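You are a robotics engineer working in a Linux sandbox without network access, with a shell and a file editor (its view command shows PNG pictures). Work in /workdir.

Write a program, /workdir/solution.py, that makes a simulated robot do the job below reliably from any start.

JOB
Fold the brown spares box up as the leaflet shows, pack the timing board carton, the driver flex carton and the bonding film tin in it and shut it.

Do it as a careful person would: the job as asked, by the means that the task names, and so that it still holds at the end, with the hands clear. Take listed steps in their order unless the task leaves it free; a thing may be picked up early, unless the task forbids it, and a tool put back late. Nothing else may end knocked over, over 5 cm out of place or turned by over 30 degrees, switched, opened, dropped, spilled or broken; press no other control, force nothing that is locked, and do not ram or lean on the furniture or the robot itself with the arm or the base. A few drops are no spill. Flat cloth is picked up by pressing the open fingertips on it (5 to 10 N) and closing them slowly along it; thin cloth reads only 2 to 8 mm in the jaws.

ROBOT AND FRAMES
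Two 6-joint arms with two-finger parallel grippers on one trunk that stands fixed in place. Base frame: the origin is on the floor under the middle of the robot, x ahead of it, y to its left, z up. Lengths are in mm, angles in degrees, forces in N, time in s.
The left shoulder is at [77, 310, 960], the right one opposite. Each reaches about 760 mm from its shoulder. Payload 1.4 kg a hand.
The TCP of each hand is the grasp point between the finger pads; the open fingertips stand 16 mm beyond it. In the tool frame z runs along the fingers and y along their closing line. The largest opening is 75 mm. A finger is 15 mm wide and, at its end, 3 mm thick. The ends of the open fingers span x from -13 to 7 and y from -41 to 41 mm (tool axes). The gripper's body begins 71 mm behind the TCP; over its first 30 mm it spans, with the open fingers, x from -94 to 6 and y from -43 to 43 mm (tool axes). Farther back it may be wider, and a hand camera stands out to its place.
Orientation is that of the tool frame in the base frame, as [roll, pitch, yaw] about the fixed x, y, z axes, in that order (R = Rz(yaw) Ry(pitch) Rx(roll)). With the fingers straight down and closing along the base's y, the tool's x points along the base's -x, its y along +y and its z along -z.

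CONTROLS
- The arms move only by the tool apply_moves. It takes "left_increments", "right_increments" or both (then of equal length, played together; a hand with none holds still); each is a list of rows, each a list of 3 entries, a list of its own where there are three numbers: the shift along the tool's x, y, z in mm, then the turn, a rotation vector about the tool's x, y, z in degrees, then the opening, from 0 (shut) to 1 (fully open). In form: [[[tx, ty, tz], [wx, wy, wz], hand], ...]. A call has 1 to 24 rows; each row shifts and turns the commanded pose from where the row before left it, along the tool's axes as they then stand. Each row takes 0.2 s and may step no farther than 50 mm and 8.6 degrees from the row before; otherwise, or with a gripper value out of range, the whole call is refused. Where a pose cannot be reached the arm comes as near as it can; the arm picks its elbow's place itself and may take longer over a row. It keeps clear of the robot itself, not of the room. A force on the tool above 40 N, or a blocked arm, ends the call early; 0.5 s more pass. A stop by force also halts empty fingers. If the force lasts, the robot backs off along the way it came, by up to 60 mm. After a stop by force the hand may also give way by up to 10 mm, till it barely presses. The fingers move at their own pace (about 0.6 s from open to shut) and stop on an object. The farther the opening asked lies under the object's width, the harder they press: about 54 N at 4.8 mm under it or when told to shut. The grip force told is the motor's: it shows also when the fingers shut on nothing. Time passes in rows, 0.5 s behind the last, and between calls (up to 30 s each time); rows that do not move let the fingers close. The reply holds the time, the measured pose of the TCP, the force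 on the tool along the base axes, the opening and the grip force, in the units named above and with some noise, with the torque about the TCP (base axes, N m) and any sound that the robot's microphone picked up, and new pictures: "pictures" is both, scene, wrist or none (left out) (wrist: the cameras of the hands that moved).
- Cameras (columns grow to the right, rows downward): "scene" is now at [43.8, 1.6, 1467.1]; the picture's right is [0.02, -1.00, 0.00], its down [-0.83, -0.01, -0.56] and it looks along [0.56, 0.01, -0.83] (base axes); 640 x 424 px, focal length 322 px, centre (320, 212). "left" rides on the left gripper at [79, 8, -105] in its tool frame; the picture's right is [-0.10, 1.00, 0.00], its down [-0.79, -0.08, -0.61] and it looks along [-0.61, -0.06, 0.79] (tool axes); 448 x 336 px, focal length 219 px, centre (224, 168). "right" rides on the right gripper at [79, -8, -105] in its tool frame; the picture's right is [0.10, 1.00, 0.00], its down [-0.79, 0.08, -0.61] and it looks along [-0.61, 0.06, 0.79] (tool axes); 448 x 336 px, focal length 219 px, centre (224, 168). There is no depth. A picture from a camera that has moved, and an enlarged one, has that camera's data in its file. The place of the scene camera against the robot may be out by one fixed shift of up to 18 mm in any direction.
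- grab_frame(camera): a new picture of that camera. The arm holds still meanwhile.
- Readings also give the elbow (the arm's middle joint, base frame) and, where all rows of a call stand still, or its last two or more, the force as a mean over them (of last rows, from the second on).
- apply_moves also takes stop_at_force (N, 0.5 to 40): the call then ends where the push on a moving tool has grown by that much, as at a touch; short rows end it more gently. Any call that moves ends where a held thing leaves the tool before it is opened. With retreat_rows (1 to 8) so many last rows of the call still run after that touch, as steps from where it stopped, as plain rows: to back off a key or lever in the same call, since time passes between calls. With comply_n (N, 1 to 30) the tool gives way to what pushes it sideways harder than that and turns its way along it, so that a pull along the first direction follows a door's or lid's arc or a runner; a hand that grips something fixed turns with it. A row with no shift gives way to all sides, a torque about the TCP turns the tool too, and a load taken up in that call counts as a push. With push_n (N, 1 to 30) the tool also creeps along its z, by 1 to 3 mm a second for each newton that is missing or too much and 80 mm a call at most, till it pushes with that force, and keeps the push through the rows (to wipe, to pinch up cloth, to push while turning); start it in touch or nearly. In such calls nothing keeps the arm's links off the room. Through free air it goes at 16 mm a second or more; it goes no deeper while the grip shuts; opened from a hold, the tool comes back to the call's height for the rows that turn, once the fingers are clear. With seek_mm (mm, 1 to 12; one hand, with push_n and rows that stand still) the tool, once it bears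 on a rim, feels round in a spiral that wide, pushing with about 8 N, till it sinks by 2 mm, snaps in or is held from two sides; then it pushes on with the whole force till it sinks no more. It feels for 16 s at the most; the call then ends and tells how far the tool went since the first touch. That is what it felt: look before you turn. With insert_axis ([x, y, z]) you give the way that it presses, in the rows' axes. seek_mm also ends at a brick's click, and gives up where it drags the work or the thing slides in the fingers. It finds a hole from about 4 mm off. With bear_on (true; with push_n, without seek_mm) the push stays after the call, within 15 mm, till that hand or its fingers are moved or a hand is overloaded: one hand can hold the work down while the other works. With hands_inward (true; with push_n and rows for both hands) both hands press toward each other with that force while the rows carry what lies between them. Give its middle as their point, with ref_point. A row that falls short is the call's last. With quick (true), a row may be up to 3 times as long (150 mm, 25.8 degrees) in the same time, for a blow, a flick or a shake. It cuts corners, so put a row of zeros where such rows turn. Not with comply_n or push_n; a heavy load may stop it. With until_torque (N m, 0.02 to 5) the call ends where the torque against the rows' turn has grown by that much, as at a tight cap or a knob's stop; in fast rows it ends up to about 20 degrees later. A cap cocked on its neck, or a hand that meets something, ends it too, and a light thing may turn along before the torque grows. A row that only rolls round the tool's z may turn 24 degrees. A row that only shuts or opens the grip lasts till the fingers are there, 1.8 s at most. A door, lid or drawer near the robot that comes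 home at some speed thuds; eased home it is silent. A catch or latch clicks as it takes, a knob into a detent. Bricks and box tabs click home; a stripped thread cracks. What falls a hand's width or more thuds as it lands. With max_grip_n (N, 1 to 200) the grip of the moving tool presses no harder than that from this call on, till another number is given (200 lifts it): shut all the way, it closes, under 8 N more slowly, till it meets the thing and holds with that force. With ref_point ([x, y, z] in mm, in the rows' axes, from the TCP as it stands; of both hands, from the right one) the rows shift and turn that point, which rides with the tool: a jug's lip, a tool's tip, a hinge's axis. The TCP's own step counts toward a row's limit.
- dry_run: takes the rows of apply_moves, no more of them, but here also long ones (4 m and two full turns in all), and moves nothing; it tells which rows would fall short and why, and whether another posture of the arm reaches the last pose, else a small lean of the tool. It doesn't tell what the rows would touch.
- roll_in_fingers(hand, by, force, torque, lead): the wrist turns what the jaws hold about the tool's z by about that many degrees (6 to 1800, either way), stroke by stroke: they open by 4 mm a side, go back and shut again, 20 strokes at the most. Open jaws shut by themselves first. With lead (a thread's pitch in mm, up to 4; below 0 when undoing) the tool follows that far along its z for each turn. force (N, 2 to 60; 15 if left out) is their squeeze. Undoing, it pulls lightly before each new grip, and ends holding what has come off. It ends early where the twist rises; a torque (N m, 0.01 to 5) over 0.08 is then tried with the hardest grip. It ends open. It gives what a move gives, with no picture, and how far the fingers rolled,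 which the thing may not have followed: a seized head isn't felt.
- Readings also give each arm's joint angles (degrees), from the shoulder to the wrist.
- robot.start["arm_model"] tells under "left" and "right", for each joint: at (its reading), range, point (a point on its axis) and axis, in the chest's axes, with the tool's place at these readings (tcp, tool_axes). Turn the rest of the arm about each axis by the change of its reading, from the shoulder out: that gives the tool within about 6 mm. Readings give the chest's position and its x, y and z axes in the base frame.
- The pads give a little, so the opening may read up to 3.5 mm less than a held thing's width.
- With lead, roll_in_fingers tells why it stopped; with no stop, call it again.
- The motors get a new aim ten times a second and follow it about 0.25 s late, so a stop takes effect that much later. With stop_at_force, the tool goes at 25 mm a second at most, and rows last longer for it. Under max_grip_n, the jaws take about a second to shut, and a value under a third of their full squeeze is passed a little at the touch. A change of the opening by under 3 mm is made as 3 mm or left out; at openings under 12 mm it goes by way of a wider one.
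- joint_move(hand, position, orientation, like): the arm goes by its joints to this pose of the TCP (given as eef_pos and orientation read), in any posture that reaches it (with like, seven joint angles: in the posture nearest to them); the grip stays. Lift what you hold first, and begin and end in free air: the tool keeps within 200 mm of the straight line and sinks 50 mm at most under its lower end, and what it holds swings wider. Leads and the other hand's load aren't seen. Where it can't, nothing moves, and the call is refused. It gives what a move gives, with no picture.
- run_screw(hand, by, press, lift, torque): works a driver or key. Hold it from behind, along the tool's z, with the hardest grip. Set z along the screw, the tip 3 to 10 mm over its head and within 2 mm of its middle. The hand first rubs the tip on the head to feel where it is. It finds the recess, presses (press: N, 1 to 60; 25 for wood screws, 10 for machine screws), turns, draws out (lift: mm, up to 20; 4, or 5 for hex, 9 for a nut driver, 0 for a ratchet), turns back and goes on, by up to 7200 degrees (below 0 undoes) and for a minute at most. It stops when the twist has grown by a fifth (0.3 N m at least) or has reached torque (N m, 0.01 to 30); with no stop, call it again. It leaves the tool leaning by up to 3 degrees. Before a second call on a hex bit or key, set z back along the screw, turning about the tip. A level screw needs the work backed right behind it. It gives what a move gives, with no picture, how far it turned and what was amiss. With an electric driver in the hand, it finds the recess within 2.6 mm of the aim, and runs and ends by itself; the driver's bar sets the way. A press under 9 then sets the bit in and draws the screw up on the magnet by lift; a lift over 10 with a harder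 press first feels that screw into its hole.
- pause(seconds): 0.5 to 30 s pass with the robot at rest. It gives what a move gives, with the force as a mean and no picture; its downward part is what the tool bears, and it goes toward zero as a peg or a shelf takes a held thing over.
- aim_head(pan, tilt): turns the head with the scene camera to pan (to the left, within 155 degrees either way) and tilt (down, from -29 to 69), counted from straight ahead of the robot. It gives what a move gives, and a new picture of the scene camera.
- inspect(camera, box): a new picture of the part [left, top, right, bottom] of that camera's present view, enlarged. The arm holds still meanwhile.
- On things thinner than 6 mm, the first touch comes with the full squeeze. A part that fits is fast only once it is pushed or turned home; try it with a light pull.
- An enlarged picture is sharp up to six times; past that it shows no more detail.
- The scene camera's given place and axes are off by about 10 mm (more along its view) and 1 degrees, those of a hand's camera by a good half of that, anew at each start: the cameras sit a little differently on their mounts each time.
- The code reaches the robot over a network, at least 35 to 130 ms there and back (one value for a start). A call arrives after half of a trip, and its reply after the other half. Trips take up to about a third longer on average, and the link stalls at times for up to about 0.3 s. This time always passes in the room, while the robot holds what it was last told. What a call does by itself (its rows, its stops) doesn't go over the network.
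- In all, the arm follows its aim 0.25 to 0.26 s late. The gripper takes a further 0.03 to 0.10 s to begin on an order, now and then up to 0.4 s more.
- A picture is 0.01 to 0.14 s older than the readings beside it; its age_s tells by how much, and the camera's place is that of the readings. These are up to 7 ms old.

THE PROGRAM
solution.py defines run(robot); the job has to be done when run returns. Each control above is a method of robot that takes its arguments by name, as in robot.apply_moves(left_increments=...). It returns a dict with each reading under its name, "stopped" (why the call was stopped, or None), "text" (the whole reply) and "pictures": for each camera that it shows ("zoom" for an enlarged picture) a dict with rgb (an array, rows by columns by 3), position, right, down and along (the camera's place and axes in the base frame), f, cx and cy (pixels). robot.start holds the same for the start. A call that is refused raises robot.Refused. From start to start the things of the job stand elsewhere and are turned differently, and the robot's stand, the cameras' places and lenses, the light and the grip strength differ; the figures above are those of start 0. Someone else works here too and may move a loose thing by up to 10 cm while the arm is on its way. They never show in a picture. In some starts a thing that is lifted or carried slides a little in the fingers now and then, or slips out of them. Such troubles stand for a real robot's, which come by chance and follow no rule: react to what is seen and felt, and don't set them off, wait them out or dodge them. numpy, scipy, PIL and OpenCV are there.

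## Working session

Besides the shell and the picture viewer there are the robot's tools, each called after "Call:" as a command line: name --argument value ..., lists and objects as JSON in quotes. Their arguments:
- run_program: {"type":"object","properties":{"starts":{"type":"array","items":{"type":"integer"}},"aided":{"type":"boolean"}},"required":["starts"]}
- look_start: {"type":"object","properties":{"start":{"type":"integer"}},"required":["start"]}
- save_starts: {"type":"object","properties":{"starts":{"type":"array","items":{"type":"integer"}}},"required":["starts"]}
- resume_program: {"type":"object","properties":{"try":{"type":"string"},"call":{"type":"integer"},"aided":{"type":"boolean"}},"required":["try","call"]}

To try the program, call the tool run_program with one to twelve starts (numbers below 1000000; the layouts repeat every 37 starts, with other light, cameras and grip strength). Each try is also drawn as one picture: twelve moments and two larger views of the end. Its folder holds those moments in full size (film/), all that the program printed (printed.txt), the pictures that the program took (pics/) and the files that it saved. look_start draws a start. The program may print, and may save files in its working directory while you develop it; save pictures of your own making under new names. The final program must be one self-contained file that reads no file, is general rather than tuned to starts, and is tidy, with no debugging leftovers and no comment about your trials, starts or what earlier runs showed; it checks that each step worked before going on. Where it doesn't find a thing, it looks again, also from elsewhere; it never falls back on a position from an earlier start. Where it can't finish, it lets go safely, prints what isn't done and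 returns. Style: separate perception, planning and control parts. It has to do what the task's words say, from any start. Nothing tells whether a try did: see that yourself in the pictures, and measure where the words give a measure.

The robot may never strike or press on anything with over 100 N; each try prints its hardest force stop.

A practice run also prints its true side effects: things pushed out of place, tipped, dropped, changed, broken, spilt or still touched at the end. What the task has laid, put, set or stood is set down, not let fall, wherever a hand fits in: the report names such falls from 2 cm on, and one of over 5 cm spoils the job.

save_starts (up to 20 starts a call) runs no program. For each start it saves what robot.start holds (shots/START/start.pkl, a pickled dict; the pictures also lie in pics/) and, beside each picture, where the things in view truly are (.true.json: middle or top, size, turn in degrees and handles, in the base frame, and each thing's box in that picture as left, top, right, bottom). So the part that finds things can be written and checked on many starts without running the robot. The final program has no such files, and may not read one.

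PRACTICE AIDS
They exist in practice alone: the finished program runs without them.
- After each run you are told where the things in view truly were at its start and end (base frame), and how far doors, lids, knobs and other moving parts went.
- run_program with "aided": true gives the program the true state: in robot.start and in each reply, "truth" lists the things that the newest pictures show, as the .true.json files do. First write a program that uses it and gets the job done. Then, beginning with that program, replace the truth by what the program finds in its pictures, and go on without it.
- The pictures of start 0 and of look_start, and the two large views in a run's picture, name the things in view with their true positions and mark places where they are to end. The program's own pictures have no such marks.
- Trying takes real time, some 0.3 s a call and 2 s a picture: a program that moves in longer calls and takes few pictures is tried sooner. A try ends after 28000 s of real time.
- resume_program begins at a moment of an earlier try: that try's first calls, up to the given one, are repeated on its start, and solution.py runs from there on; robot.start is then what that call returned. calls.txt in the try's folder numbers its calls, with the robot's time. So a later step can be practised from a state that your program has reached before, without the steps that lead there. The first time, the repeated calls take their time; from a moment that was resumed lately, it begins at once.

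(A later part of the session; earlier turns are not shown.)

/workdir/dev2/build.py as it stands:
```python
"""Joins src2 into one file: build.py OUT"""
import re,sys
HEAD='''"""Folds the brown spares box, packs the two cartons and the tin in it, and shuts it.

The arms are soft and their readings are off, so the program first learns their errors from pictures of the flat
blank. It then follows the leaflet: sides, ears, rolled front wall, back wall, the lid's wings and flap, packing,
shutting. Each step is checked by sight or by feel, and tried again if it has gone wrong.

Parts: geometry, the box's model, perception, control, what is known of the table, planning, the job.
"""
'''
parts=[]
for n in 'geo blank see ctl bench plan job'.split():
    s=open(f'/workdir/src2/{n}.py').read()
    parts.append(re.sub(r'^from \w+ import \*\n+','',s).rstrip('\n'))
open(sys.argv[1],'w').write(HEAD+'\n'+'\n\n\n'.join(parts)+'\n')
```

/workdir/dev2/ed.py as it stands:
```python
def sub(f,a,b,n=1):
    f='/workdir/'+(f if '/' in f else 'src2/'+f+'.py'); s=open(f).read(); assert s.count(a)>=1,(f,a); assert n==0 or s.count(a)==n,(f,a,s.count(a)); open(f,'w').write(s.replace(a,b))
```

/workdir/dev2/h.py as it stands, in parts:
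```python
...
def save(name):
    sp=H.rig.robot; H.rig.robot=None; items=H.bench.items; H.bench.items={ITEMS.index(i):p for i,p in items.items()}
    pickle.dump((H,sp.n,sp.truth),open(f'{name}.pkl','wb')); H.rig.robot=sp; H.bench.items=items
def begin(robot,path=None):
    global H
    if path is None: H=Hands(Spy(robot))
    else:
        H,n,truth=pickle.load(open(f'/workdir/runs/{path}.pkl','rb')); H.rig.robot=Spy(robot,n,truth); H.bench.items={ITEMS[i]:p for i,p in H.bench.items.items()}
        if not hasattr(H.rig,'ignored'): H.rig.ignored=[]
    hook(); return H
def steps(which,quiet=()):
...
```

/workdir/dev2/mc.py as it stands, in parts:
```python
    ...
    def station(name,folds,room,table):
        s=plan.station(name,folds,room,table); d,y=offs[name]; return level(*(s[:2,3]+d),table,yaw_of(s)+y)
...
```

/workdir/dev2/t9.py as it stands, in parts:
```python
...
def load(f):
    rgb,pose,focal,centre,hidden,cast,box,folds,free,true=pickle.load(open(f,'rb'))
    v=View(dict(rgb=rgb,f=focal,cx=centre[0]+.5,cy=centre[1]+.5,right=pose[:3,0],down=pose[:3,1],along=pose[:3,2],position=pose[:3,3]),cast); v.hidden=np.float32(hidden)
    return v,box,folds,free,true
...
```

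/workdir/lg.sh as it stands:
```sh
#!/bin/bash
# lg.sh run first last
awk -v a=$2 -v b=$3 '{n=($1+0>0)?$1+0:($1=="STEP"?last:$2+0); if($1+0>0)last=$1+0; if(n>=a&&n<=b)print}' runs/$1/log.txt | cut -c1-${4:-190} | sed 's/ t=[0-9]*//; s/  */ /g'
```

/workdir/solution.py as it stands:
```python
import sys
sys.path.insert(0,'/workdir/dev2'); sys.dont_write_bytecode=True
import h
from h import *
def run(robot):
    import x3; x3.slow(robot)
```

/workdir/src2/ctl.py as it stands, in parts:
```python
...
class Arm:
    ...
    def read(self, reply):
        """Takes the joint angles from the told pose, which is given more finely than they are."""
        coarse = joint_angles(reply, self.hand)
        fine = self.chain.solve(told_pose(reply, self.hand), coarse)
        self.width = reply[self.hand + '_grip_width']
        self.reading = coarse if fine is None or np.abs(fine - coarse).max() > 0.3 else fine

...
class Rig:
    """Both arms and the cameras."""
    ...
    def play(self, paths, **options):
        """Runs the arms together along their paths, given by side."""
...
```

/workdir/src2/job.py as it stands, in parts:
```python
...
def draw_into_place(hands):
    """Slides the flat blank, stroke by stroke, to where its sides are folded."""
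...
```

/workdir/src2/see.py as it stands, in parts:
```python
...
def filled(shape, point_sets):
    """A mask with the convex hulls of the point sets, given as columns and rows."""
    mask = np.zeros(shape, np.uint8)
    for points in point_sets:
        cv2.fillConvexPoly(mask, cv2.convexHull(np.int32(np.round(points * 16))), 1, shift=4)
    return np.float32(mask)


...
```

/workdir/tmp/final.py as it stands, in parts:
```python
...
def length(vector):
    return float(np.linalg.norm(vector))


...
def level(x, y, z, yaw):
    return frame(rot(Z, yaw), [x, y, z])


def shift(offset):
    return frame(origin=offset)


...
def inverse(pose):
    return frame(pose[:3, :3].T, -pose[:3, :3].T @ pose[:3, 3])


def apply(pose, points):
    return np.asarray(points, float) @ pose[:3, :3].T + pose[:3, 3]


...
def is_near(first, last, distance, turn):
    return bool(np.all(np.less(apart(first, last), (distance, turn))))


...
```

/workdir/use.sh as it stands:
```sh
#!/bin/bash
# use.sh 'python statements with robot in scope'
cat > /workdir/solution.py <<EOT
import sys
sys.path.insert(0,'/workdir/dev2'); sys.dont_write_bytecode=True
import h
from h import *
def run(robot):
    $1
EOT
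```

Call:
run_program --starts '[36]' --aided true

```text
start 36: the program ran to its end; ended at 183 s after 125 calls; force stops 0; side effects: none; picture: runs/093_start36/film.png
truly, at the start (base frame, mm): brown spares box middle [431.0, 144.0, 741.0], turned 99.0 degrees; timing board carton middle [378.0, 353.0, 749.0], turned -88.0 degrees; brown spares box inside top [430.0, 144.0, 743.0], turned 99.0 degrees; driver flex carton middle [306.0, -109.0, 749.0], turned -97.0 degrees; bonding film tin middle [436.0, -117.0, 749.0], turned -103.0 degrees; brown spares box right back ear middle [324.0, 237.0, 741.0], turned to 0.0 degrees (shut 90.0, open 0.0); brown spares box right lid wing middle [237.0, 213.0, 741.0], turned to 0.0 degrees (shut 90.0, open 0.0); brown spares box right side middle [414.0, 252.0, 741.0], turned to 0.0 degrees (shut 90.0, open 0.0); brown spares box left back ear middle [358.0, 22.0, 741.0], turned to 0.0 degrees (shut 90.0, open 0.0); brown spares box left lid wing middle [268.0, 18.0, 741.0], turned to 0.0 degrees (shut 90.0, open 0.0); brown spares box back wall middle [341.0, 130.0, 741.0], turned to -0.0 degrees (shut 90.0, open 0.0); brown spares box lid middle [255.0, 116.0, 741.0], turned to 0.0 degrees (shut 90.0, open 0.0); brown spares box left side middle [448.0, 36.0, 741.0], turned to 0.0 degrees (shut 90.0, open 0.0); brown spares box lid flap middle [174.0, 103.0, 741.0], turned to -0.0 degrees (shut 90.0, open 0.0); brown spares box right front ear middle [508.0, 266.0, 741.0], turned to -0.0 degrees (shut 90.0, open 0.0); brown spares box front wall middle [522.0, 158.0, 741.0], turned to -0.0 degrees (shut 90.0, open 0.0)
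truly, at the end (base frame, mm): brown spares box middle [437.0, 84.0, 742.0], turned 141.0 degrees; timing board carton middle [378.0, 353.0, 749.0], turned -88.0 degrees; brown spares box inside top [435.0, 83.0, 743.0], turned 141.0 degrees; driver flex carton middle [298.0, -282.0, 749.0], turned -97.0 degrees; bonding film tin middle [418.0, -302.0, 749.0], turned -102.0 degrees; brown spares box right front ear middle [411.0, 226.0, 742.0], turned to 0.0 degrees (shut 90.0, open 0.0); brown spares box left back ear middle [464.0, -55.0, 742.0], turned to 0.0 degrees (shut 90.0, open 0.0); brown spares box right side middle [352.0, 153.0, 742.0], turned to 0.0 degrees (shut 90.0, open 0.0); brown spares box left side middle [521.0, 16.0, 742.0], turned to -0.2 degrees (shut 90.0, open 0.0); brown spares box left lid wing middle [400.0, -119.0, 742.0], turned to 0.0 degrees (shut 90.0, open 0.0); brown spares box front wall middle [494.0, 156.0, 742.0], turned to 0.1 degrees (shut 90.0, open 0.0); brown spares box wall top middle [510.0, 176.0, 742.0], turned to -0.0 degrees (shut 90.0, open 0.0); brown spares box inner wall middle [526.0, 196.0, 742.0], turned to -0.0 degrees (shut 90.0, open 0.0); brown spares box back wall middle [379.0, 13.0, 742.0], turned to -0.0 degrees (shut 90.0, open 0.0); brown spares box lid middle [325.0, -54.0, 742.0], turned to 0.0 degrees (shut 90.0, open 0.0); brown spares box right back ear middle [295.0, 82.0, 742.0], turned to 0.1 degrees (shut 90.0, open 0.0)
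truly, parts that move: brown spares box right back ear turns from 90 (shut) to 0 (open) degrees: 0 at the start, 0 to 0.1 on the way, 0.1 at the end; brown spares box right lid wing turns from 90 (shut) to 0 (open) degrees: 0 at the start, 0 to 0 on the way, 0 at the end; brown spares box right side turns from 90 (shut) to 0 (open) degrees: 0 at the start, 0 to 0 on the way, 0 at the end; brown spares box left back ear turns from 90 (shut) to 0 (open) degrees: 0 at the start, 0 to 0 on the way, 0 at the end; brown spares box left lid wing turns from 90 (shut) to 0 (open) degrees: 0 at the start, 0 to 0 on the way, 0 at the end; brown spares box back wall turns from 90 (shut) to 0 (open) degrees: -0 at the start, -0 to -0 on the way, -0 at the end; brown spares box lid turns from 90 (shut) to 0 (open) degrees: 0 at the start, 0 to 0 on the way, 0 at the end; brown spares box left side turns from 90 (shut) to 0 (open) degrees: 0 at the start, -0.2 to 0 on the way, -0.2 at the end
```

```bash
cd /workdir; ./lg.sh 093_start36 113 126 200
```

```text
113 short:12 (431,144,99) |l [110 -95 3] miss[-0 3 3] F[1 0 -4] w0.0 |r [-107 95 2] miss[3 3 3] F[0 -1 -4] w0.0
114 short:11 (431,144,99) |l [109 -97 3] miss[-1 1 1] F[-0 3 -4] w0.0 |r [-106 94 3] miss[4 2 0] F[-1 1 -4] w0.0
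115 short:11 (433,140,103) |l [110 -89 4] miss[-1 -0 1] F[1 3 -6] w0.0 |r [-120 84 3] miss[6 5 0] F[-1 -2 -4] w0.0
116 short:11 (435,135,108) |l [112 -77 4] miss[1 1 2] F[-1 4 -6] w0.0 |r [-137 69 3] miss[4 4 -0] F[-1 -4 -8] w0.0
117 short:11 (437,130,112) |l [111 -69 5] miss[1 -1 2] F[0 5 -7] w0.0 |r [-149 56 3] miss[6 4 -0] F[-2 -2 -8] w0.0
118 short:11 (439,123,117) |l [108 -55 5] miss[1 -1 2] F[1 5 -7] w0.0 |r [-165 39 3] miss[3 1 0] F[-2 -2 -5] w0.0
119 short:11 (439,116,122) |l [104 -41 4] miss[1 0 2] F[-2 3 -6] w0.0 |r [-177 25 3] miss[3 1 -0] F[-2 -3 -6] w0.0
120 short:11 (439,109,127) |l [98 -27 4] miss[0 -0 2] F[1 4 -7] w0.0 |r [-188 12 2] miss[3 1 -0] F[-1 -2 -6] w0.0
121 short:11 (438,101,132) |l [91 -13 4] miss[1 -0 2] F[-0 4 -5] w0.0 |r [-197 0 2] miss[3 3 -0] F[-2 -4 -6] w0.0
122 short:11 (438,93,137) |l [83 2 4] miss[2 -1 2] F[0 3 -5] w0.0 |r [-206 -14 3] miss[2 1 -0] F[-2 -4 -8] w0.0
123 short:11 (437,85,141) |l [73 15 4] miss[2 -4 2] F[-1 3 -6] w0.0 |r [-216 -27 0] miss[-0 1 -3] F[-1 -2 -6] w0.0
124 short:11 (437,84,141) |l [73 17 4] miss[2 -1 1] F[-0 -2 -2] w0.0 |r [-214 -27 0] miss[2 1 -2] F[-0 -0 -2] w0.0
125 short:11 (437,84,141) |l [74 20 22] miss[3 1 -1] F[-1 -1 2] w0.0 |r [-215 -25 20] miss[1 2 -3] F[-1 1 1] w0.0
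```

```bash
cd /workdir; cat > dev2/t23.py <<'E'
import sys,re; sys.path.insert(0,'/workdir/src2'); sys.dont_write_bytecode=True
from job import *
import glob
mask=filled((800,800),[(PANELS[n].outline+400) for n in PANELS]); mask=cv2.morphologyEx(mask,cv2.MORPH_CLOSE,np.ones((6,6)))
D=ndimage.distance_transform_edt(mask)-ndimage.distance_transform_edt(mask==0)
rows=[]
for r in sys.argv[1:]:
    L=[l for l in open(r+'/log.txt') if re.match(r'\d+ drag:',l) and '|r' in l and '|l' in l]
    def parse(l):
        b=[float(x) for x in re.search(r'\((-?\d+),(-?\d+),(-?\d+)',l).groups()]
        return level(b[0],b[1],0,b[2]),[np.array(re.search(r'\|'+h+r' \[([^\]]*)\]',l).group(1).split(),float) for h in 'lr']
    L=[(l.split()[1],)+parse(l) for l in L]
    for k,(n,b,p) in enumerate(L):
        if k+1<len(L) and n.endswith(':156'):
            j=k+1
            while j+1<len(L) and L[j+1][0]==L[k+1][0]: j+=1
            b2,p2=L[j][1:]
            for a,c in zip(p,p2):
                e=apply(inverse(b2)@b,c); rows.append((length((c-a)[:2]),length((e-a)[:2]),D[int(e[1]+400),int(e[0]+400)],*a[:2]))
R=np.array(rows); print(len(R),'finger strokes')
for lo,hi in ((0,60),(60,90),(90,120),(120,150),(150,190),(190,400)):
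    s=R[(R[:,0]>=lo)&(R[:,0]<hi)]
    if len(s): print(lo,hi,len(s),'slide median %.0f max %.0f'%(np.median(s[:,1]),s[:,1].max()),'within 3 mm of edge or off:',(s[:,2]<3).sum())
E
python3 dev2/t23.py runs/089_start* runs/092_start*
```

```text
108 finger strokes
0 60 45 slide median 5 max 13 within 3 mm of edge or off: 0
60 90 21 slide median 11 max 18 within 3 mm of edge or off: 0
90 120 18 slide median 15 max 38 within 3 mm of edge or off: 2
120 150 10 slide median 20 max 57 within 3 mm of edge or off: 3
150 190 14 slide median 27 max 45 within 3 mm of edge or off: 4
```

```bash
cd /workdir/dev2; python3 - <<'E'
from ed import sub
sub('plan','''"""The poses of the flat blank in one stroke towards the goal."""''','''"""The poses of the flat blank in one stroke towards the goal; a short one, as the fingertips creep on the card."""''')
sub('plan','offset *= 120 / max(length(offset), 120)','offset *= 72 / max(length(offset), 72)')
sub('plan','-50, 50)\n    poses = [shift(offset * part)','-30, 30)\n    poses = [shift(offset * part)')
sub('plan','np.linspace(0, share, 7)]','np.linspace(0, share, 5)]')
sub('plan','''            for _ in range(5):
                boxes += stroke_way''','''            for _ in range(8):
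                boxes += stroke_way''')
sub('job','''    for _ in range(9):
        if is_near(bench.box, hands.station('sides'), 10, 4):''','''    for _ in range(15):
        if is_near(bench.box, hands.station('sides'), 10, 4):''')
E
awk 'length>120' ../src2/*.py; cat mc.py | head -70; nproc
```

```text
"""Monte Carlo over real rooms and calibrations with shaken layouts: mc.py first last seed0 n"""
from fake import *
import h as hh, traceback, re
RUNS=[r for r in sorted(glob.glob('/workdir/runs/0[78][294]_start*')) if glob.glob(r+'/s3.pkl') and r[-20:].split('/')[-1][:3] in('079','082','084')]
def truth(H,T):
    b=T['brown spares box']; return b
def make(seed,shake=1.0):
    rng=np.random.default_rng(seed); run=RUNS[seed%len(RUNS)]
    H,_,T=pickle.load(open(run+'/s3.pkl','rb')); g,b=H.rig,H.bench
    g.__class__=FakeRig; b.__class__=FakeBench; g.worst={}; g.held={}; g.bench=b; g.ignored=[]
    off=b.box[:2,3]-T['brown spares box']['centre'][:2]; box0=b.box
    for _ in range(200):
        b.box=level(*(box0[:2,3]+shake*rng.uniform(-50,50,2)),b.table,yaw_of(box0)+shake*rng.uniform(-25,25)+180*(rng.random()<.15*shake))
        c=np.vstack(panel_corners(b.box,FLAT))
        if b.room.short_of_leaflet(c).min()>3 and c[:,0].min()>b.room.edge-25: break
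    else: b.box=box0
    ob=panel_edges(b.box,FLAT); b.items={}
    for i in ITEMS:
        t=T[i.name]
        for k in range(400):
            p=level(*(np.array(t['centre'][:2])+off+shake*rng.uniform(-60,60,2)*(1+k/200)),b.table,t['yaw']+shake*rng.uniform(-25,25)); q=apply(p,i.points)
            others=np.vstack([ob]+[apply(pp,o.points) for o,pp in b.items.items()])
            if np.linalg.norm(q[:,None,:2]-others[:,:2],axis=2).min()>22 and not on_card(apply(inverse(b.box),p[:3,3])) and q[:,0].min()>b.room.edge+15: break
        b.items[i]=p
    job.item_candidates=lambda v,i,t,e:[b.items[i][:3,3]]
    for a in H.arms.values(): a.sightings=12
    offs={k:(rng.uniform(-5,5,2),rng.uniform(-2,2)) for k in STATIONS}
    def station(name,folds,room,table):
        s=plan.station(name,folds,room,table); d,y=offs[name]; return level(*(s[:2,3]+d),table,yaw_of(s)+y)
    job.station=station
    return H,run
def desc(b): return f"{b.box[:2,3].round()} {yaw_of(b.box):.0f} "+' '.join(f"{p[:2,3].round()}{yaw_of(p):.0f}" for p in b.items.values())
if __name__=='__main__':
  which=eval(sys.argv[1])
  for seed in (eval(sys.argv[2])):
    H,run=make(seed); b=H.bench; first=desc(b); t=time.time(); notes=[]; JS=job_steps()
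    for k,(name,step,_) in enumerate(JS):
        if k<4: continue
        if k not in which:
            if k==13: b.folds=dict(TRAY); b.box=H.station('front')
            continue
        try: step(H)
        except Trouble as e: notes.append(f"TROUBLE {name}: {e} {[f'{f.name}:{f.lineno}' for f in traceback.extract_tb(e.__traceback__)][1:4]} now {desc(b)}"); break
        g=H.rig; lim=dict(joint=0,elbow=28,trunk=0,table=8,gap=0,leaf=5)
        notes+=[f'{k}={float(v):.0f}:{w}@{c}'.replace(', ',',') for k,(v,w,c) in sorted(g.worst.items()) if v<lim[k]]; g.worst={}
    print(seed,run[-11:],f'{time.time()-t:.0f}s',*([f'edge {b.room.edge:.0f} leaf {b.room.leaflet[80:120,0].min():.0f}',first]+notes if notes else ['ok']),flush=True)
2
```

```bash
cd /workdir/dev2; (OMP_NUM_THREADS=1 timeout 540 python3 mc.py '[4]' 'range(0,45)' > ../tmp/mcA.txt 2>&1 &) ; OMP_NUM_THREADS=1 timeout 540 python3 mc.py '[4]' 'range(45,90)' > ../tmp/mcB.txt 2>&1; sleep 20; cat ../tmp/mcA.txt ../tmp/mcB.txt | grep -c ok; cat ../tmp/mcA.txt ../tmp/mcB.txt | grep -v ' ok$' | cut -c1-330; tail -qn1 ../tmp/mcA.txt ../tmp/mcB.txt | cut -c1-60
```

```text
82
35 082_start13 5s edge 294 leaf 810 [474.  80.] -55 [449. 311.]-87 [ 403. -201.]-115 [ 541. -230.]-72 elbow=23:r@drag:155
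36 082_start14 5s edge 226 leaf 746 [424.  70.] -67 [478. 433.]-90 [ 397. -142.]-107 [ 521. -140.]-79 elbow=14:r@drag:155
38 082_start18 5s edge 274 leaf 766 [482. 119.] -47 [457. 391.]-66 [ 453. -114.]-70 [ 529. -149.]-71 elbow=19:r@drag:155
65 084_start40 5s edge 230 leaf 694 [448. 171.] -105 [473. 410.]96 [ 318. -105.]-70 [ 434. -104.]-94 elbow=24:r@drag:155
71 084_start88 4s edge 226 leaf 746 [432.  83.] -74 [420. 378.]-91 [ 382. -121.]-105 [ 508. -124.]-62 elbow=16:r@drag:155
72 /079_start0 3s edge 282 leaf 798 [457.  20.] -68 [458. 288.]-107 [ 464. -259.]-125 [ 587. -295.]-80 elbow=15:r@drag:155
80 082_start10 3s edge 246 leaf 746 [435.   7.] -151 [455. 264.]-82 [ 370. -250.]-105 [ 591. -293.]-103 trunk=-2:l@drag:164
84 082_start14 3s edge 226 leaf 746 [429. 103.] -80 [430. 472.]-106 [ 330. -117.]-106 [468. -84.]-93 elbow=26:r@drag:155
44 /084_start6 15s ok
89 084_start40 6s ok
```

```bash
cd /workdir; mv src2 src2_new; cp -r old/src2_088 src2; cd dev2; (OMP_NUM_THREADS=1 timeout 500 python3 mc.py '[4]' 'range(0,45)' > ../tmp/mcC.txt 2>&1 &) ; OMP_NUM_THREADS=1 timeout 500 python3 mc.py '[4]' 'range(45,90)' > ../tmp/mcD.txt 2>&1; while pgrep -f mc.py >/dev/null; do sleep 2; done; cd ..; rm -r src2; mv src2_new src2; cat tmp/mcC.txt tmp/mcD.txt | grep -v ' ok$' | awk '{print $1,$NF}' | tr '\n' ';'; diff -rq src2 old/src2_088
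```

```text
36 elbow=19:r@drag:155;46 elbow=26:r@drag:155;50 elbow=17:l@drag:155;65 elbow=23:r@drag:155;71 elbow=15:r@drag:155;72 elbow=15:r@drag:155;74 elbow=16:l@drag:155;84 elbow=26:r@drag:155;Files src2/job.py and old/src2_088/job.py differ
Files src2/plan.py and old/src2_088/plan.py differ
```

```bash
cd /workdir; ./use.sh 'begin(robot); steps(range(5),quiet=range(4))'
```

```text
(no output)
```

Call:
run_program --starts '[36,118]' --aided true

```text
start 36: the program ran to its end; ended at 285 s after 172 calls; force stops 0; side effects: none; picture: runs/094_start36/film.png
truly, at the start (base frame, mm): brown spares box middle [431.0, 144.0, 741.0], turned 99.0 degrees; timing board carton middle [378.0, 353.0, 749.0], turned -88.0 degrees; brown spares box inside top [430.0, 144.0, 743.0], turned 99.0 degrees; driver flex carton middle [306.0, -109.0, 749.0], turned -97.0 degrees; bonding film tin middle [436.0, -117.0, 749.0], turned -103.0 degrees; brown spares box right back ear middle [324.0, 237.0, 741.0], turned to 0.0 degrees (shut 90.0, open 0.0); brown spares box right lid wing middle [237.0, 213.0, 741.0], turned to 0.0 degrees (shut 90.0, open 0.0); brown spares box right side middle [414.0, 252.0, 741.0], turned to 0.0 degrees (shut 90.0, open 0.0); brown spares box left back ear middle [358.0, 22.0, 741.0], turned to 0.0 degrees (shut 90.0, open 0.0); brown spares box left lid wing middle [268.0, 18.0, 741.0], turned to 0.0 degrees (shut 90.0, open 0.0); brown spares box back wall middle [341.0, 130.0, 741.0], turned to -0.0 degrees (shut 90.0, open 0.0); brown spares box lid middle [255.0, 116.0, 741.0], turned to 0.0 degrees (shut 90.0, open 0.0); brown spares box left side middle [448.0, 36.0, 741.0], turned to 0.0 degrees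 (shut 90.0, open 0.0); brown spares box lid flap middle [174.0, 103.0, 741.0], turned to -0.0 degrees (shut 90.0, open 0.0); brown spares box right front ear middle [508.0, 266.0, 741.0], turned to -0.0 degrees (shut 90.0, open 0.0); brown spares box front wall middle [522.0, 158.0, 741.0], turned to -0.0 degrees (shut 90.0, open 0.0)
truly, at the end (base frame, mm): brown spares box middle [373.0, 9.0, 742.0], turned -94.0 degrees; timing board carton middle [378.0, 353.0, 749.0], turned -88.0 degrees; brown spares box inside top [375.0, 9.0, 743.0], turned -94.0 degrees; driver flex carton middle [297.0, -302.0, 749.0], turned -96.0 degrees; bonding film tin middle [414.0, -304.0, 749.0], turned -102.0 degrees; brown spares box left front ear middle [287.0, 125.0, 742.0], turned to 0.0 degrees (shut 90.0, open 0.0); brown spares box left side middle [381.0, 118.0, 742.0], turned to -0.0 degrees (shut 90.0, open 0.0); brown spares box right front ear middle [271.0, -92.0, 742.0], turned to 0.2 degrees (shut 90.0, open 0.0); brown spares box right side middle [365.0, -100.0, 742.0], turned to 0.1 degrees (shut 90.0, open 0.0); brown spares box right back ear middle [456.0, -106.0, 742.0], turned to 0.1 degrees (shut 90.0, open 0.0); brown spares box left back ear middle [472.0, 111.0, 742.0], turned to 0.0 degrees (shut 90.0, open 0.0)
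truly, parts that move: brown spares box right back ear turns from 90 (shut) to 0 (open) degrees: 0 at the start, 0 to 0.1 on the way, 0.1 at the end; brown spares box right lid wing turns from 90 (shut) to 0 (open) degrees: 0 at the start, -0.1 to 0.1 on the way, -0 at the end; brown spares box right side turns from 90 (shut) to 0 (open) degrees: 0 at the start, 0 to 0.1 on the way, 0.1 at the end; brown spares box left back ear turns from 90 (shut) to 0 (open) degrees: 0 at the start, 0 to 0.1 on the way, 0 at the end; brown spares box left lid wing turns from 90 (shut) to 0 (open) degrees: 0 at the start, 0 to 0.2 on the way, 0.2 at the end; brown spares box back wall turns from 90 (shut) to 0 (open) degrees: -0 at the start, -0 to -0 on the way, 0 at the end; brown spares box lid turns from 90 (shut) to 0 (open) degrees: 0 at the start, 0 to 0 on the way, -0 at the end; brown spares box left side turns from 90 (shut) to 0 (open) degrees: 0 at the start, -0.3 to 0.2 on the way, -0 at the end
4 calibrate the right  call 172 t=285 (373,9,-94)

start 118: the program ran to its end; ended at 309 s after 197 calls; force stops 1, the hardest at 40 N; side effects: none; picture: runs/094_start118/film.png
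truly, at the start (base frame, mm): brown spares box middle [457.0, 12.0, 741.0], turned 97.0 degrees; timing board carton middle [408.0, 246.0, 749.0], turned -86.0 degrees; brown spares box inside top [456.0, 12.0, 743.0], turned 97.0 degrees; driver flex carton middle [313.0, -265.0, 749.0], turned -67.0 degrees; bonding film tin middle [462.0, -260.0, 749.0], turned -99.0 degrees; brown spares box left lid wing middle [290.0, -108.0, 741.0], turned to 0.0 degrees (shut 90.0, open 0.0); brown spares box right lid wing middle [266.0, 88.0, 741.0], turned to 0.0 degrees (shut 90.0, open 0.0); brown spares box left back ear middle [380.0, -107.0, 741.0], turned to 0.0 degrees (shut 90.0, open 0.0); brown spares box lid middle [280.0, -10.0, 741.0], turned to 0.0 degrees (shut 90.0, open 0.0); brown spares box right back ear middle [354.0, 109.0, 741.0], turned to 0.0 degrees (shut 90.0, open 0.0); brown spares box lid flap middle [199.0, -20.0, 741.0], turned to 0.0 degrees (shut 90.0, open 0.0); brown spares box back wall middle [366.0, 1.0, 741.0], turned to -0.0 degrees (shut 90.0, open 0.0); brown spares box left side middle [471.0, -96.0, 741.0], turned to 0.0 degrees (shut 90.0, open 0.0); brown spares box right side middle [444.0, 120.0, 741.0], turned to 0.0 degrees (shut 90.0, open 0.0); brown spares box left front ear middle [564.0, -85.0, 741.0], turned to -0.0 degrees (shut 90.0, open 0.0); brown spares box right front ear middle [538.0, 132.0, 741.0], turned to -0.0 degrees (shut 90.0, open 0.0)
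truly, at the end (base frame, mm): brown spares box middle [364.0, 5.0, 742.0], turned -94.0 degrees; timing board carton middle [414.0, 336.0, 749.0], turned -86.0 degrees; brown spares box inside top [366.0, 5.0, 743.0], turned -94.0 degrees; driver flex carton middle [305.0, -303.0, 749.0], turned -67.0 degrees; bonding film tin middle [468.0, -306.0, 749.0], turned -99.0 degrees; brown spares box left front ear middle [277.0, 120.0, 742.0], turned to 0.0 degrees (shut 90.0, open 0.0); brown spares box left side middle [371.0, 114.0, 742.0], turned to -0.0 degrees (shut 90.0, open 0.0); brown spares box right front ear middle [263.0, -98.0, 742.0], turned to 0.2 degrees (shut 90.0, open 0.0); brown spares box right side middle [358.0, -104.0, 742.0], turned to 0.3 degrees (shut 90.0, open 0.0); brown spares box left back ear middle [462.0, 109.0, 742.0], turned to 0.0 degrees (shut 90.0, open 0.0)
truly, parts that move: brown spares box left lid wing turns from 90 (shut) to 0 (open) degrees: 0 at the start, 0 to 0.1 on the way, 0.1 at the end; brown spares box right lid wing turns from 90 (shut) to 0 (open) degrees: 0 at the start, -0.1 to 0.1 on the way, -0 at the end; brown spares box left back ear turns from 90 (shut) to 0 (open) degrees: 0 at the start, 0 to 0.1 on the way, 0 at the end; brown spares box lid turns from 90 (shut) to 0 (open) degrees: 0 at the start, 0 to 0 on the way, 0 at the end; brown spares box right back ear turns from 90 (shut) to 0 (open) degrees: 0 at the start, 0 to 0.2 on the way, 0.2 at the end; brown spares box lid flap turns from 90 (shut) to 0 (open) degrees: 0 at the start, 0 to 0.2 on the way, 0.2 at the end; brown spares box back wall turns from 90 (shut) to 0 (open) degrees: -0 at the start, -0 to 0.1 on the way, 0 at the end; brown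 spares box left side turns from 90 (shut) to 0 (open) degrees: 0 at the start, 0 to 0.3 on the way, -0 at the end
  !! 147 drag:164 stopped in row 8 (left hand): the force on the tool passed its limit at 40 N (the readings are from after the stop); the commanded pose is now the measured one
While trying to draw the blank into place: a move was cut short (stopped in row 8 (left hand): the force on the tool passed its limit at 40 N (the readings are from after the stop); the commanded pose is now the measured one).
4 calibrate the right  call 197 t=309 (364,5,-94)
```

```bash
cd /workdir; ./lg.sh 094_start118 118 165 200 | grep "drag\|LOOK"; grep -A14 -- "--- 147$" runs/094_start118/text.txt | cut -c1-200 | grep -i "left"; grep -A14 -- "--- 146$" runs/094_start118/text.txt | cut -c1-200 | grep -i "left"; grep -n '!!' -B3 runs/089_start118/log.txt | head -3;  grep -B2 -A1 "drag:164" runs/089_start118/log.txt | grep -B3 "^[0-9]* drag:164 t=[0-9]* ([0-9,-]*) *$" | head -4 | cut -c1-190
```

```text
 LOOK 126 make_way:522 share 0.90 [8.5 3.4] 0.7
128 drag:155 (457,12,97) |l [108 -96 27] miss[-2 2 -1] F[-1 0 -2] w0.0 |r [-110 91 26] miss[-0 -1 -2] F[1 -0 -2] w0.0
130 drag:156 (457,12,97) |l [108 -96 3] miss[-2 2 3] F[-0 0 -3] w0.0 |r [-111 94 3] miss[-1 2 3] F[1 -2 -5] w0.0
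131 drag:164 (464,33,120) |l [162 -36 21] miss[-0 1 -2] F[0 0 1] w0.0 |r [-121 19 24] miss[3 2 1] F[-1 1 1] w0.0
 LOOK 134 draw_into_place:150 share 1.00 [7.6 3. ] 1.2
136 drag:155 (464,33,120) |l [70 -147 24] miss[2 2 -3] F[-1 -2 -1] w0.0 |r [-107 93 26] miss[3 1 -2] F[1 -0 -1] w0.0
138 drag:156 (464,32,120) |l [69 -146 3] miss[1 3 3] F[-1 0 -4] w0.0 |r [-108 93 3] miss[2 1 3] F[0 -0 -4] w0.0
139 drag:164 (452,49,146) |l [153 -87 23] miss[-1 -1 0] F[-1 -1 0] w0.0 |r [-118 36 19] miss[2 2 -4] F[-0 -1 2] w0.0
 LOOK 142 draw_into_place:150 share 0.99 [7.4 3.4] 1.2
144 drag:155 (452,49,146) |l [70 -148 25] miss[2 1 -2] F[-1 0 -1] w0.0 |r [-109 93 28] miss[1 1 -0] F[1 1 -1] w0.0
146 drag:156 (452,49,146) |l [69 -148 3] miss[1 1 3] F[-2 -1 -4] w0.0 |r [-109 92 3] miss[1 0 3] F[0 0 -3] w0.0
147 drag:164 (448,53,155) |l [97 -139 4] miss[-64 -58 -19] F[-0 0 -1] w0.0 |r [-114 79 -3] miss[0 41 -26] F[1 2 -2] w0.0
148 drag:164 (448,53,155) 
149 drag:164 (448,53,155) 
 LOOK 156 attempt:728 share 0.99 [7.9 2.6] 0.7
158 drag:155 (448,53,155) |l [-68 -148 26] miss[0 1 -1] F[-2 -0 -1] w0.0 |r [-106 89 28] miss[4 -3 -0] F[-0 -1 -2] w0.0
160 drag:156 (448,53,155) |l [-68 -147 3] miss[-0 2 3] F[-2 0 -4] w0.0 |r [-106 90 3] miss[4 -2 3] F[0 -1 -3] w0.0
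161 drag:164 (423,61,178) |l [50 -146 22] miss[2 2 -0] F[0 1 1] w0.0 |r [-107 43 15] miss[2 4 -8] F[-1 -0 2] w0.0
 LOOK 164 draw_into_place:150 share 0.92 [7.6 2.1] 0.4
left_eef_pos: [427.6, 221.2, 753.8]
left_orientation: [-179.1, 16.6, 167.9]
left_contact_force: [-0.1, 0.5, 0.6]
left_moment: [-0.03, -0.01, 0.04]
left_grip_width: 0.0
left_grip_force: 0.0
left_joint angles: [11.7, 35.2, 0.0, 113.9, 14.3, 89.0, -0.4]
left_elbow: [228.1, 265.1, 1176.0]
left_eef_pos: [469.2, 213.5, 755.6]
left_orientation: [-178.9, 16.2, 167.9]
left_contact_force: [-1.8, 0.0, 3.8]
left_moment: [0.03, 0.02, 0.0]
left_grip_width: 0.0
left_grip_force: 43.0
left_joint angles: [11.5, 42.0, 0.0, 100.4, 21.4, 88.7, -0.6]
left_elbow: [253.1, 261.2, 1156.1]
151 drag:155 t=218 (439,63,161) |l [-69 -147 26] miss[-1 2 -1] F[1 -0 -1] w0.0 |r [-52 267 25] miss[2 3 -2] F[0 -0 -1] w0.0
153 drag:156 t=220 (439,63,161) |l [-67 -147 2] miss[1 2 2] F[-1 0 -3] w0.0 |r [-52 266 3] miss[2 2 3] F[-2 -2 -6] w0.0
154 drag:164 t=224 (395,63,-161) |l [91 -127 7] miss[-22 -12 -16] F[-2 -0 -0] w0.0 |r [-181 180 -6] miss[14 20 -29] F[1 -1 1] w0.0
155 drag:164 t=225 (395,63,-161) 
```

```bash
cd /workdir; cat > dev2/x3.py <<'E'
import h; from h import *
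class Done(BaseException): pass
def record(robot):
    H=begin(robot); steps(range(4),quiet=range(4)); play=Rig.play; n=[0]
    def hooked(s,paths,**o):
        f=sys._getframe(2)
        if f.f_code.co_name=='drag' and f.f_lineno==164:
            n[0]+=1
            if n[0]==3: save('pre'); pickle.dump(paths,open('paths.pkl','wb')); print('saved at',s.robot.n); play(s,paths,pictures='both'); raise Done
        play(s,paths,**o)
    Rig.play=hooked
    try: draw_into_place(H)
    except Done: print('no stop')
    except Trouble as t: print(t)
def replay(robot,run,cuts,**o):
    H=begin(robot,run+'/pre'); paths=pickle.load(open(f'/workdir/runs/{run}/paths.pkl','rb'))
    try:
        for a,b in zip(cuts,cuts[1:]): H.rig.play({s:p[a:b] for s,p in paths.items()},pictures='scene',**o)
    except Trouble as t: print(t)
    print(open('log.txt').read())
E
./use.sh 'import x3; x3.record(robot)'
```

```text
(no output)
```

Call:
run_program --starts '[118]' --aided true

```text
start 118: the program ran to its end; ended at 216 s after 149 calls; force stops 0; side effects: none; picture: runs/095_start118/film.png
truly, at the start (base frame, mm): brown spares box middle [457.0, 12.0, 741.0], turned 97.0 degrees; timing board carton middle [408.0, 246.0, 749.0], turned -86.0 degrees; brown spares box inside top [456.0, 12.0, 743.0], turned 97.0 degrees; driver flex carton middle [313.0, -265.0, 749.0], turned -67.0 degrees; bonding film tin middle [462.0, -260.0, 749.0], turned -99.0 degrees; brown spares box left lid wing middle [290.0, -108.0, 741.0], turned to 0.0 degrees (shut 90.0, open 0.0); brown spares box right lid wing middle [266.0, 88.0, 741.0], turned to 0.0 degrees (shut 90.0, open 0.0); brown spares box left back ear middle [380.0, -107.0, 741.0], turned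 to 0.0 degrees (shut 90.0, open 0.0); brown spares box lid middle [280.0, -10.0, 741.0], turned to 0.0 degrees (shut 90.0, open 0.0); brown spares box right back ear middle [354.0, 109.0, 741.0], turned to 0.0 degrees (shut 90.0, open 0.0); brown spares box lid flap middle [199.0, -20.0, 741.0], turned to 0.0 degrees (shut 90.0, open 0.0); brown spares box back wall middle [366.0, 1.0, 741.0], turned to -0.0 degrees (shut 90.0, open 0.0); brown spares box left side middle [471.0, -96.0, 741.0], turned to 0.0 degrees (shut 90.0, open 0.0); brown spares box right side middle [444.0, 120.0, 741.0], turned to 0.0 degrees (shut 90.0, open 0.0); brown spares box left front ear middle [564.0, -85.0, 741.0], turned to -0.0 degrees (shut 90.0, open 0.0); brown spares box right front ear middle [538.0, 132.0, 741.0], turned to -0.0 degrees (shut 90.0, open 0.0)
truly, at the end (base frame, mm): brown spares box middle [437.0, 63.0, 742.0], turned 169.0 degrees; timing board carton middle [415.0, 338.0, 749.0], turned -86.0 degrees; brown spares box inside top [436.0, 62.0, 743.0], turned 169.0 degrees; driver flex carton middle [306.0, -303.0, 749.0], turned -67.0 degrees; brown spares box left back ear middle [526.0, -47.0, 741.0], turned to -0.0 degrees (shut 90.0, open 0.0); brown spares box right front ear middle [348.0, 177.0, 742.0], turned to 0.0 degrees (shut 90.0, open 0.0); brown spares box left lid wing middle [498.0, -133.0, 742.0], turned to 0.0 degrees (shut 90.0, open 0.0); brown spares box left side middle [544.0, 42.0, 742.0], turned to 0.0 degrees (shut 90.0, open 0.0); brown spares box back wall middle [419.0, -27.0, 741.0], turned to 0.0 degrees (shut 90.0, open 0.0); brown spares box wall top middle [459.0, 179.0, 742.0], turned to -0.2 degrees (shut 90.0,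 open 0.0); brown spares box inner wall middle [464.0, 204.0, 742.0], turned to 0.2 degrees (shut 90.0, open 0.0); brown spares box front wall middle [454.0, 153.0, 742.0], turned to 0.0 degrees (shut 90.0, open 0.0); brown spares box right side middle [329.0, 85.0, 742.0], turned to -0.0 degrees (shut 90.0, open 0.0); brown spares box lid middle [402.0, -111.0, 741.0], turned to -0.0 degrees (shut 90.0, open 0.0); brown spares box left front ear middle [562.0, 135.0, 742.0], turned to 0.2 degrees (shut 90.0, open 0.0); brown spares box lid flap middle [386.0, -192.0, 741.0], turned to 0.0 degrees (shut 90.0, open 0.0)
truly, parts that move: brown spares box left lid wing turns from 90 (shut) to 0 (open) degrees: 0 at the start, 0 to 0 on the way, 0 at the end; brown spares box right lid wing turns from 90 (shut) to 0 (open) degrees: 0 at the start, 0 to 0 on the way, 0 at the end; brown spares box left back ear turns from 90 (shut) to 0 (open) degrees: 0 at the start, 0 to 0 on the way, -0 at the end; brown spares box lid turns from 90 (shut) to 0 (open) degrees: 0 at the start, 0 to 0 on the way, -0 at the end; brown spares box right back ear turns from 90 (shut) to 0 (open) degrees: 0 at the start, 0 to 0.2 on the way, 0.2 at the end; brown spares box lid flap turns from 90 (shut) to 0 (open) degrees: 0 at the start, 0 to 0 on the way, 0 at the end; brown spares box back wall turns from 90 (shut) to 0 (open) degrees: -0 at the start, -0 to -0 on the way, 0 at the end; brown spares box left side turns from 90 (shut) to 0 (open) degrees: 0 at the start, 0 to 0 on the way, 0 at the end
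saved at 148
no stop
```

```bash
cd /workdir; python3 dev2/build.py solution.py; cp solution.py old/solution_096.py; cp -r src2 old/src2_096
diff old/solution_090.py solution.py
```

```text
1224c1224
<     """The poses of the flat blank in one stroke towards the goal."""
---
>     """The poses of the flat blank in one stroke towards the goal; a short one, as the fingertips creep on the card."""
1227,1229c1227,1229
<     offset *= 120 / max(length(offset), 120)
<     turn = np.clip(wrap(yaw_of(goal) - yaw_of(box)), -50, 50)
<     poses = [shift(offset * part) @ turn_about(middle, Z, turn * part) @ box for part in np.linspace(0, share, 7)]
---
>     offset *= 72 / max(length(offset), 72)
>     turn = np.clip(wrap(yaw_of(goal) - yaw_of(box)), -30, 30)
>     poses = [shift(offset * part) @ turn_about(middle, Z, turn * part) @ box for part in np.linspace(0, share, 5)]
1265c1265
<             for _ in range(5):
---
>             for _ in range(8):
1678c1678
<     for _ in range(9):
---
>     for _ in range(15):
```

Call:
run_program --starts '[222,224,225,229,232,235,236,238,247,252,253,258]'

```text
start 222: the program ran to its end; ended at 860 s after 477 calls; force stops 0; side effects: none; picture: runs/096_start222/film.png
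truly, at the start (base frame, mm): brown spares box middle [442.0, 23.0, 741.0], turned -69.0 degrees; timing board carton middle [501.0, 230.0, 749.0], turned -88.0 degrees; brown spares box inside top [444.0, 23.0, 743.0], turned -69.0 degrees; driver flex carton middle [436.0, -268.0, 749.0], turned -103.0 degrees; bonding film tin middle [534.0, -252.0, 749.0], turned -90.0 degrees; brown spares box left front ear middle [315.0, 91.0, 741.0], turned to -0.0 degrees (shut 90.0, open 0.0); brown spares box left side middle [403.0, 125.0, 741.0], turned to 0.0 degrees (shut 90.0, open 0.0); brown spares box right front ear middle [393.0, -113.0, 741.0], turned to -0.0 degrees (shut 90.0, open 0.0); brown spares box front wall middle [357.0, -10.0, 741.0], turned to -0.0 degrees (shut 90.0, open 0.0); brown spares box wall top middle [333.0, -19.0, 741.0], turned to -0.0 degrees (shut 90.0, open 0.0); brown spares box inner wall middle [309.0, -29.0, 741.0], turned to -0.0 degrees (shut 90.0, open 0.0); brown spares box left back ear middle [488.0, 157.0, 741.0], turned to 0.0 degrees (shut 90.0, open 0.0); brown spares box right side middle [481.0, -79.0, 741.0], turned to 0.0 degrees (shut 90.0, open 0.0); brown spares box back wall middle [528.0, 55.0, 741.0], turned to -0.0 degrees (shut 90.0, open 0.0); brown spares box left lid wing middle [576.0, 180.0, 741.0], turned to 0.0 degrees (shut 90.0, open 0.0); brown spares box right back ear middle [566.0, -46.0, 741.0], turned to 0.0 degrees (shut 90.0, open 0.0)
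truly, at the end (base frame, mm): brown spares box middle [422.0, -66.0, 741.0], turned 0.0 degrees; timing board carton middle [380.0, -60.0, 752.0], turned -90.0 degrees; brown spares box wall top middle [421.0, -132.0, 787.0], turned to 89.7 degrees (shut 90.0, open 0.0); brown spares box front wall middle [421.0, -135.0, 764.0], turned to 89.4 degrees (shut 90.0, open 0.0); brown spares box inner wall middle [421.0, -129.0, 764.0], turned to 90.8 degrees (shut 90.0, open 0.0); brown spares box lid flap middle [421.0, -124.0, 766.0], turned to 84.4 degrees (shut 90.0, open 0.0); brown spares box left side middle [335.0, -66.0, 764.0], turned to 90.5 degrees (shut 90.0, open 0.0); brown spares box left lid wing middle [339.0, -61.0, 769.0], turned to 89.6 degrees (shut 90.0, open 0.0); brown spares box lid middle [422.0, -59.0, 785.0], turned to 93.6 degrees (shut 90.0, open 0.0)
truly, parts that move: brown spares box left front ear turns from 90 (shut) to 0 (open) degrees: -0 at the start, -40.5 to 158.6 on the way, 89.6 at the end; brown spares box left side turns from 90 (shut) to 0 (open) degrees: 0 at the start, 0 to 151.3 on the way, 90.5 at the end; brown spares box right front ear turns from 90 (shut) to 0 (open) degrees: -0 at the start, -27.8 to 158.3 on the way, 89.6 at the end; brown spares box front wall turns from 90 (shut) to 0 (open) degrees: -0 at the start, -0 to 90.7 on the way, 89.4 at the end; brown spares box wall top turns from 90 (shut) to 0 (open) degrees: -0 at the start, -0 to 89.7 on the way, 89.7 at the end; brown spares box inner wall turns from 90 (shut) to 0 (open) degrees: -0 at the start, -0 to 110.9 on the way, 90.8 at the end; brown spares box left back ear turns from 90 (shut) to 0 (open) degrees: 0 at the start, -41.1 to 146.5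 on the way, 89.4 at the end; brown spares box right side turns from 90 (shut) to 0 (open) degrees: 0 at the start, 0 to 148.3 on the way, 89.3 at the end
While trying to pack the timing board carton: the timing board carton has been moved.
The box is folded, packed and shut.

start 224: the program ran to its end; ended at 986 s after 566 calls; force stops 0; side effects: none; picture: runs/096_start224/film.png
truly, at the start (base frame, mm): brown spares box middle [317.0, 114.0, 741.0], turned -81.0 degrees; timing board carton middle [360.0, 317.0, 749.0], turned -86.0 degrees; brown spares box inside top [319.0, 114.0, 743.0], turned -81.0 degrees; driver flex carton middle [253.0, -154.0, 749.0], turned -65.0 degrees; bonding film tin middle [406.0, -155.0, 749.0], turned -72.0 degrees; brown spares box left side middle [299.0, 222.0, 741.0], turned to 0.0 degrees (shut 90.0, open 0.0); brown spares box right front ear middle [242.0, -9.0, 741.0], turned to -0.0 degrees (shut 90.0, open 0.0); brown spares box left back ear middle [389.0, 237.0, 741.0], turned to 0.0 degrees (shut 90.0, open 0.0); brown spares box right side middle [335.0, 6.0, 741.0], turned to 0.0 degrees (shut 90.0, open 0.0); brown spares box left front ear middle [206.0, 206.0, 741.0], turned to -0.0 degrees (shut 90.0, open 0.0); brown spares box back wall middle [408.0, 129.0, 741.0], turned to -0.0 degrees (shut 90.0, open 0.0); brown spares box front wall middle [226.0, 99.0, 741.0], turned to -0.0 degrees (shut 90.0, open 0.0); brown spares box left lid wing middle [479.0, 241.0, 741.0], turned to 0.0 degrees (shut 90.0, open 0.0); brown spares box wall top middle [201.0, 95.0, 741.0], turned to -0.0 degrees (shut 90.0, open 0.0); brown spares box right back ear middle [425.0, 22.0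, 741.0], turned to 0.0 degrees (shut 90.0, open 0.0); brown spares box inner wall middle [176.0, 91.0, 741.0], turned to 0.0 degrees (shut 90.0, open 0.0)
truly, at the end (base frame, mm): brown spares box middle [425.0, -70.0, 741.0], turned 2.0 degrees; timing board carton middle [387.0, -64.0, 752.0], turned -87.0 degrees; brown spares box inside top [425.0, -69.0, 743.0], turned 2.0 degrees; brown spares box wall top middle [427.0, -136.0, 787.0], turned to 89.6 degrees (shut 90.0, open 0.0); brown spares box front wall middle [427.0, -140.0, 764.0], turned to 89.4 degrees (shut 90.0, open 0.0); brown spares box inner wall middle [427.0, -133.0, 764.0], turned to 91.0 degrees (shut 90.0, open 0.0); brown spares box lid flap middle [427.0, -128.0, 766.0], turned to 84.4 degrees (shut 90.0, open 0.0); brown spares box left side middle [338.0, -73.0, 764.0], turned to 89.3 degrees (shut 90.0, open 0.0); brown spares box left lid wing middle [343.0, -68.0, 769.0], turned to 89.7 degrees (shut 90.0, open 0.0)
truly, parts that move: brown spares box left side turns from 90 (shut) to 0 (open) degrees: 0 at the start, 0 to 148.7 on the way, 89.3 at the end; brown spares box right front ear turns from 90 (shut) to 0 (open) degrees: -0 at the start, -30.7 to 159.1 on the way, 89.6 at the end; brown spares box left back ear turns from 90 (shut) to 0 (open) degrees: 0 at the start, -30 to 151 on the way, 89.3 at the end; brown spares box right side turns from 90 (shut) to 0 (open) degrees: 0 at the start, -0.1 to 149 on the way, 89.3 at the end; brown spares box left front ear turns from 90 (shut) to 0 (open) degrees: -0 at the start, -29.3 to 158.6 on the way, 89.6 at the end; brown spares box back wall turns from 90 (shut) to 0 (open) degrees: -0 at the start, -2.3 to 90.6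 on the way, 87.2 at the end; brown spares box front wall turns from 90 (shut) to 0 (open) degrees: -0 at the start, -0 to 90.7 on the way, 89.4 at the end; brown spares box left lid wing turns from 90 (shut) to 0 (open) degrees: 0 at the start, 0 to 155 on the way, 89.7 at the end
While trying to pack the timing board carton: the timing board carton is no longer there.
While trying to pack the timing board carton: the timing board carton has been moved.
The box is folded, packed and shut.

start 225: the program ran to its end; ended at 951 s after 530 calls; force stops 0; side effects: none; picture: runs/096_start225/film.png
truly, at the start (base frame, mm): brown spares box middle [407.0, 166.0, 741.0], turned -100.0 degrees; timing board carton middle [461.0, 406.0, 749.0], turned 76.0 degrees; brown spares box inside top [409.0, 166.0, 743.0], turned -100.0 degrees; driver flex carton middle [338.0, -117.0, 749.0], turned -95.0 degrees; bonding film tin middle [478.0, -114.0, 749.0], turned -91.0 degrees; brown spares box left front ear middle [332.0, 289.0, 741.0], turned to -0.0 degrees (shut 90.0, open 0.0); brown spares box inner wall middle [266.0, 190.0, 741.0], turned to 0.0 degrees (shut 90.0, open 0.0); brown spares box wall top middle [291.0, 186.0, 741.0], turned to -0.0 degrees (shut 90.0, open 0.0); brown spares box front wall middle [317.0, 181.0, 741.0], turned to -0.0 degrees (shut 90.0, open 0.0); brown spares box left side middle [425.0, 274.0, 741.0], turned to 0.0 degrees (shut 90.0, open 0.0); brown spares box right front ear middle [296.0, 74.0, 741.0], turned to -0.0 degrees (shut 90.0, open 0.0); brown spares box left back ear middle [515.0, 258.0, 741.0], turned to 0.0 degrees (shut 90.0, open 0.0); brown spares box right side middle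 [389.0, 58.0, 741.0], turned to 0.0 degrees (shut 90.0, open 0.0); brown spares box back wall middle [497.0, 151.0, 741.0], turned to -0.0 degrees (shut 90.0, open 0.0); brown spares box right back ear middle [478.0, 43.0, 741.0], turned to 0.0 degrees (shut 90.0, open 0.0); brown spares box left lid wing middle [602.0, 233.0, 741.0], turned to 0.0 degrees (shut 90.0, open 0.0)
truly, at the end (base frame, mm): brown spares box middle [419.0, -64.0, 741.0], turned 1.0 degrees; timing board carton middle [377.0, -59.0, 752.0], turned 90.0 degrees; brown spares box inside top [419.0, -62.0, 743.0], turned 1.0 degrees; brown spares box wall top middle [420.0, -130.0, 786.0], turned to 90.7 degrees (shut 90.0, open 0.0); brown spares box front wall middle [420.0, -133.0, 764.0], turned to 89.4 degrees (shut 90.0, open 0.0); brown spares box inner wall middle [420.0, -127.0, 764.0], turned to 89.9 degrees (shut 90.0, open 0.0); brown spares box lid flap middle [420.0, -122.0, 768.0], turned to 85.1 degrees (shut 90.0, open 0.0); brown spares box left side middle [333.0, -65.0, 764.0], turned to 89.2 degrees (shut 90.0, open 0.0); brown spares box left lid wing middle [337.0, -61.0, 770.0], turned to 89.5 degrees (shut 90.0, open 0.0); brown spares box lid middle [419.0, -57.0, 786.0], turned to 92.9 degrees (shut 90.0, open 0.0)
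truly, parts that move: brown spares box left front ear turns from 90 (shut) to 0 (open) degrees: -0 at the start, -27.4 to 156.5 on the way, 89.6 at the end; brown spares box inner wall turns from 90 (shut) to 0 (open) degrees: 0 at the start, 0 to 110.8 on the way, 89.9 at the end; brown spares box wall top turns from 90 (shut) to 0 (open) degrees: -0 at the start, -0 to 90.7 on the way, 90.7 at the end; brown spares box front wall turns from 90 (shut) to 0 (open) degrees: -0 at the start, -0 to 90.6 on the way, 89.4 at the end; brown spares box left side turns from 90 (shut) to 0 (open) degrees: 0 at the start, 0 to 147.7 on the way, 89.2 at the end; brown spares box right front ear turns from 90 (shut) to 0 (open) degrees: -0 at the start, -39.6 to 155.1 on the way, 89.6 at the end; brown spares box left back ear turns from 90 (shut) to 0 (open) degrees: 0 at the start, -27.8 to 147.1 on the way, 89.3 at the end; brown spares box right side turns from 90 (shut) to 0 (open) degrees: 0 at the start, 0 to 151.1 on the way, 89.2 at the end
While trying to pack the timing board carton: a thing has slipped out of the fingers.
The box is folded, packed and shut.

start 229: the program ran to its end; ended at 1043 s after 608 calls; force stops 0; side effects: none; picture: runs/096_start229/film.png
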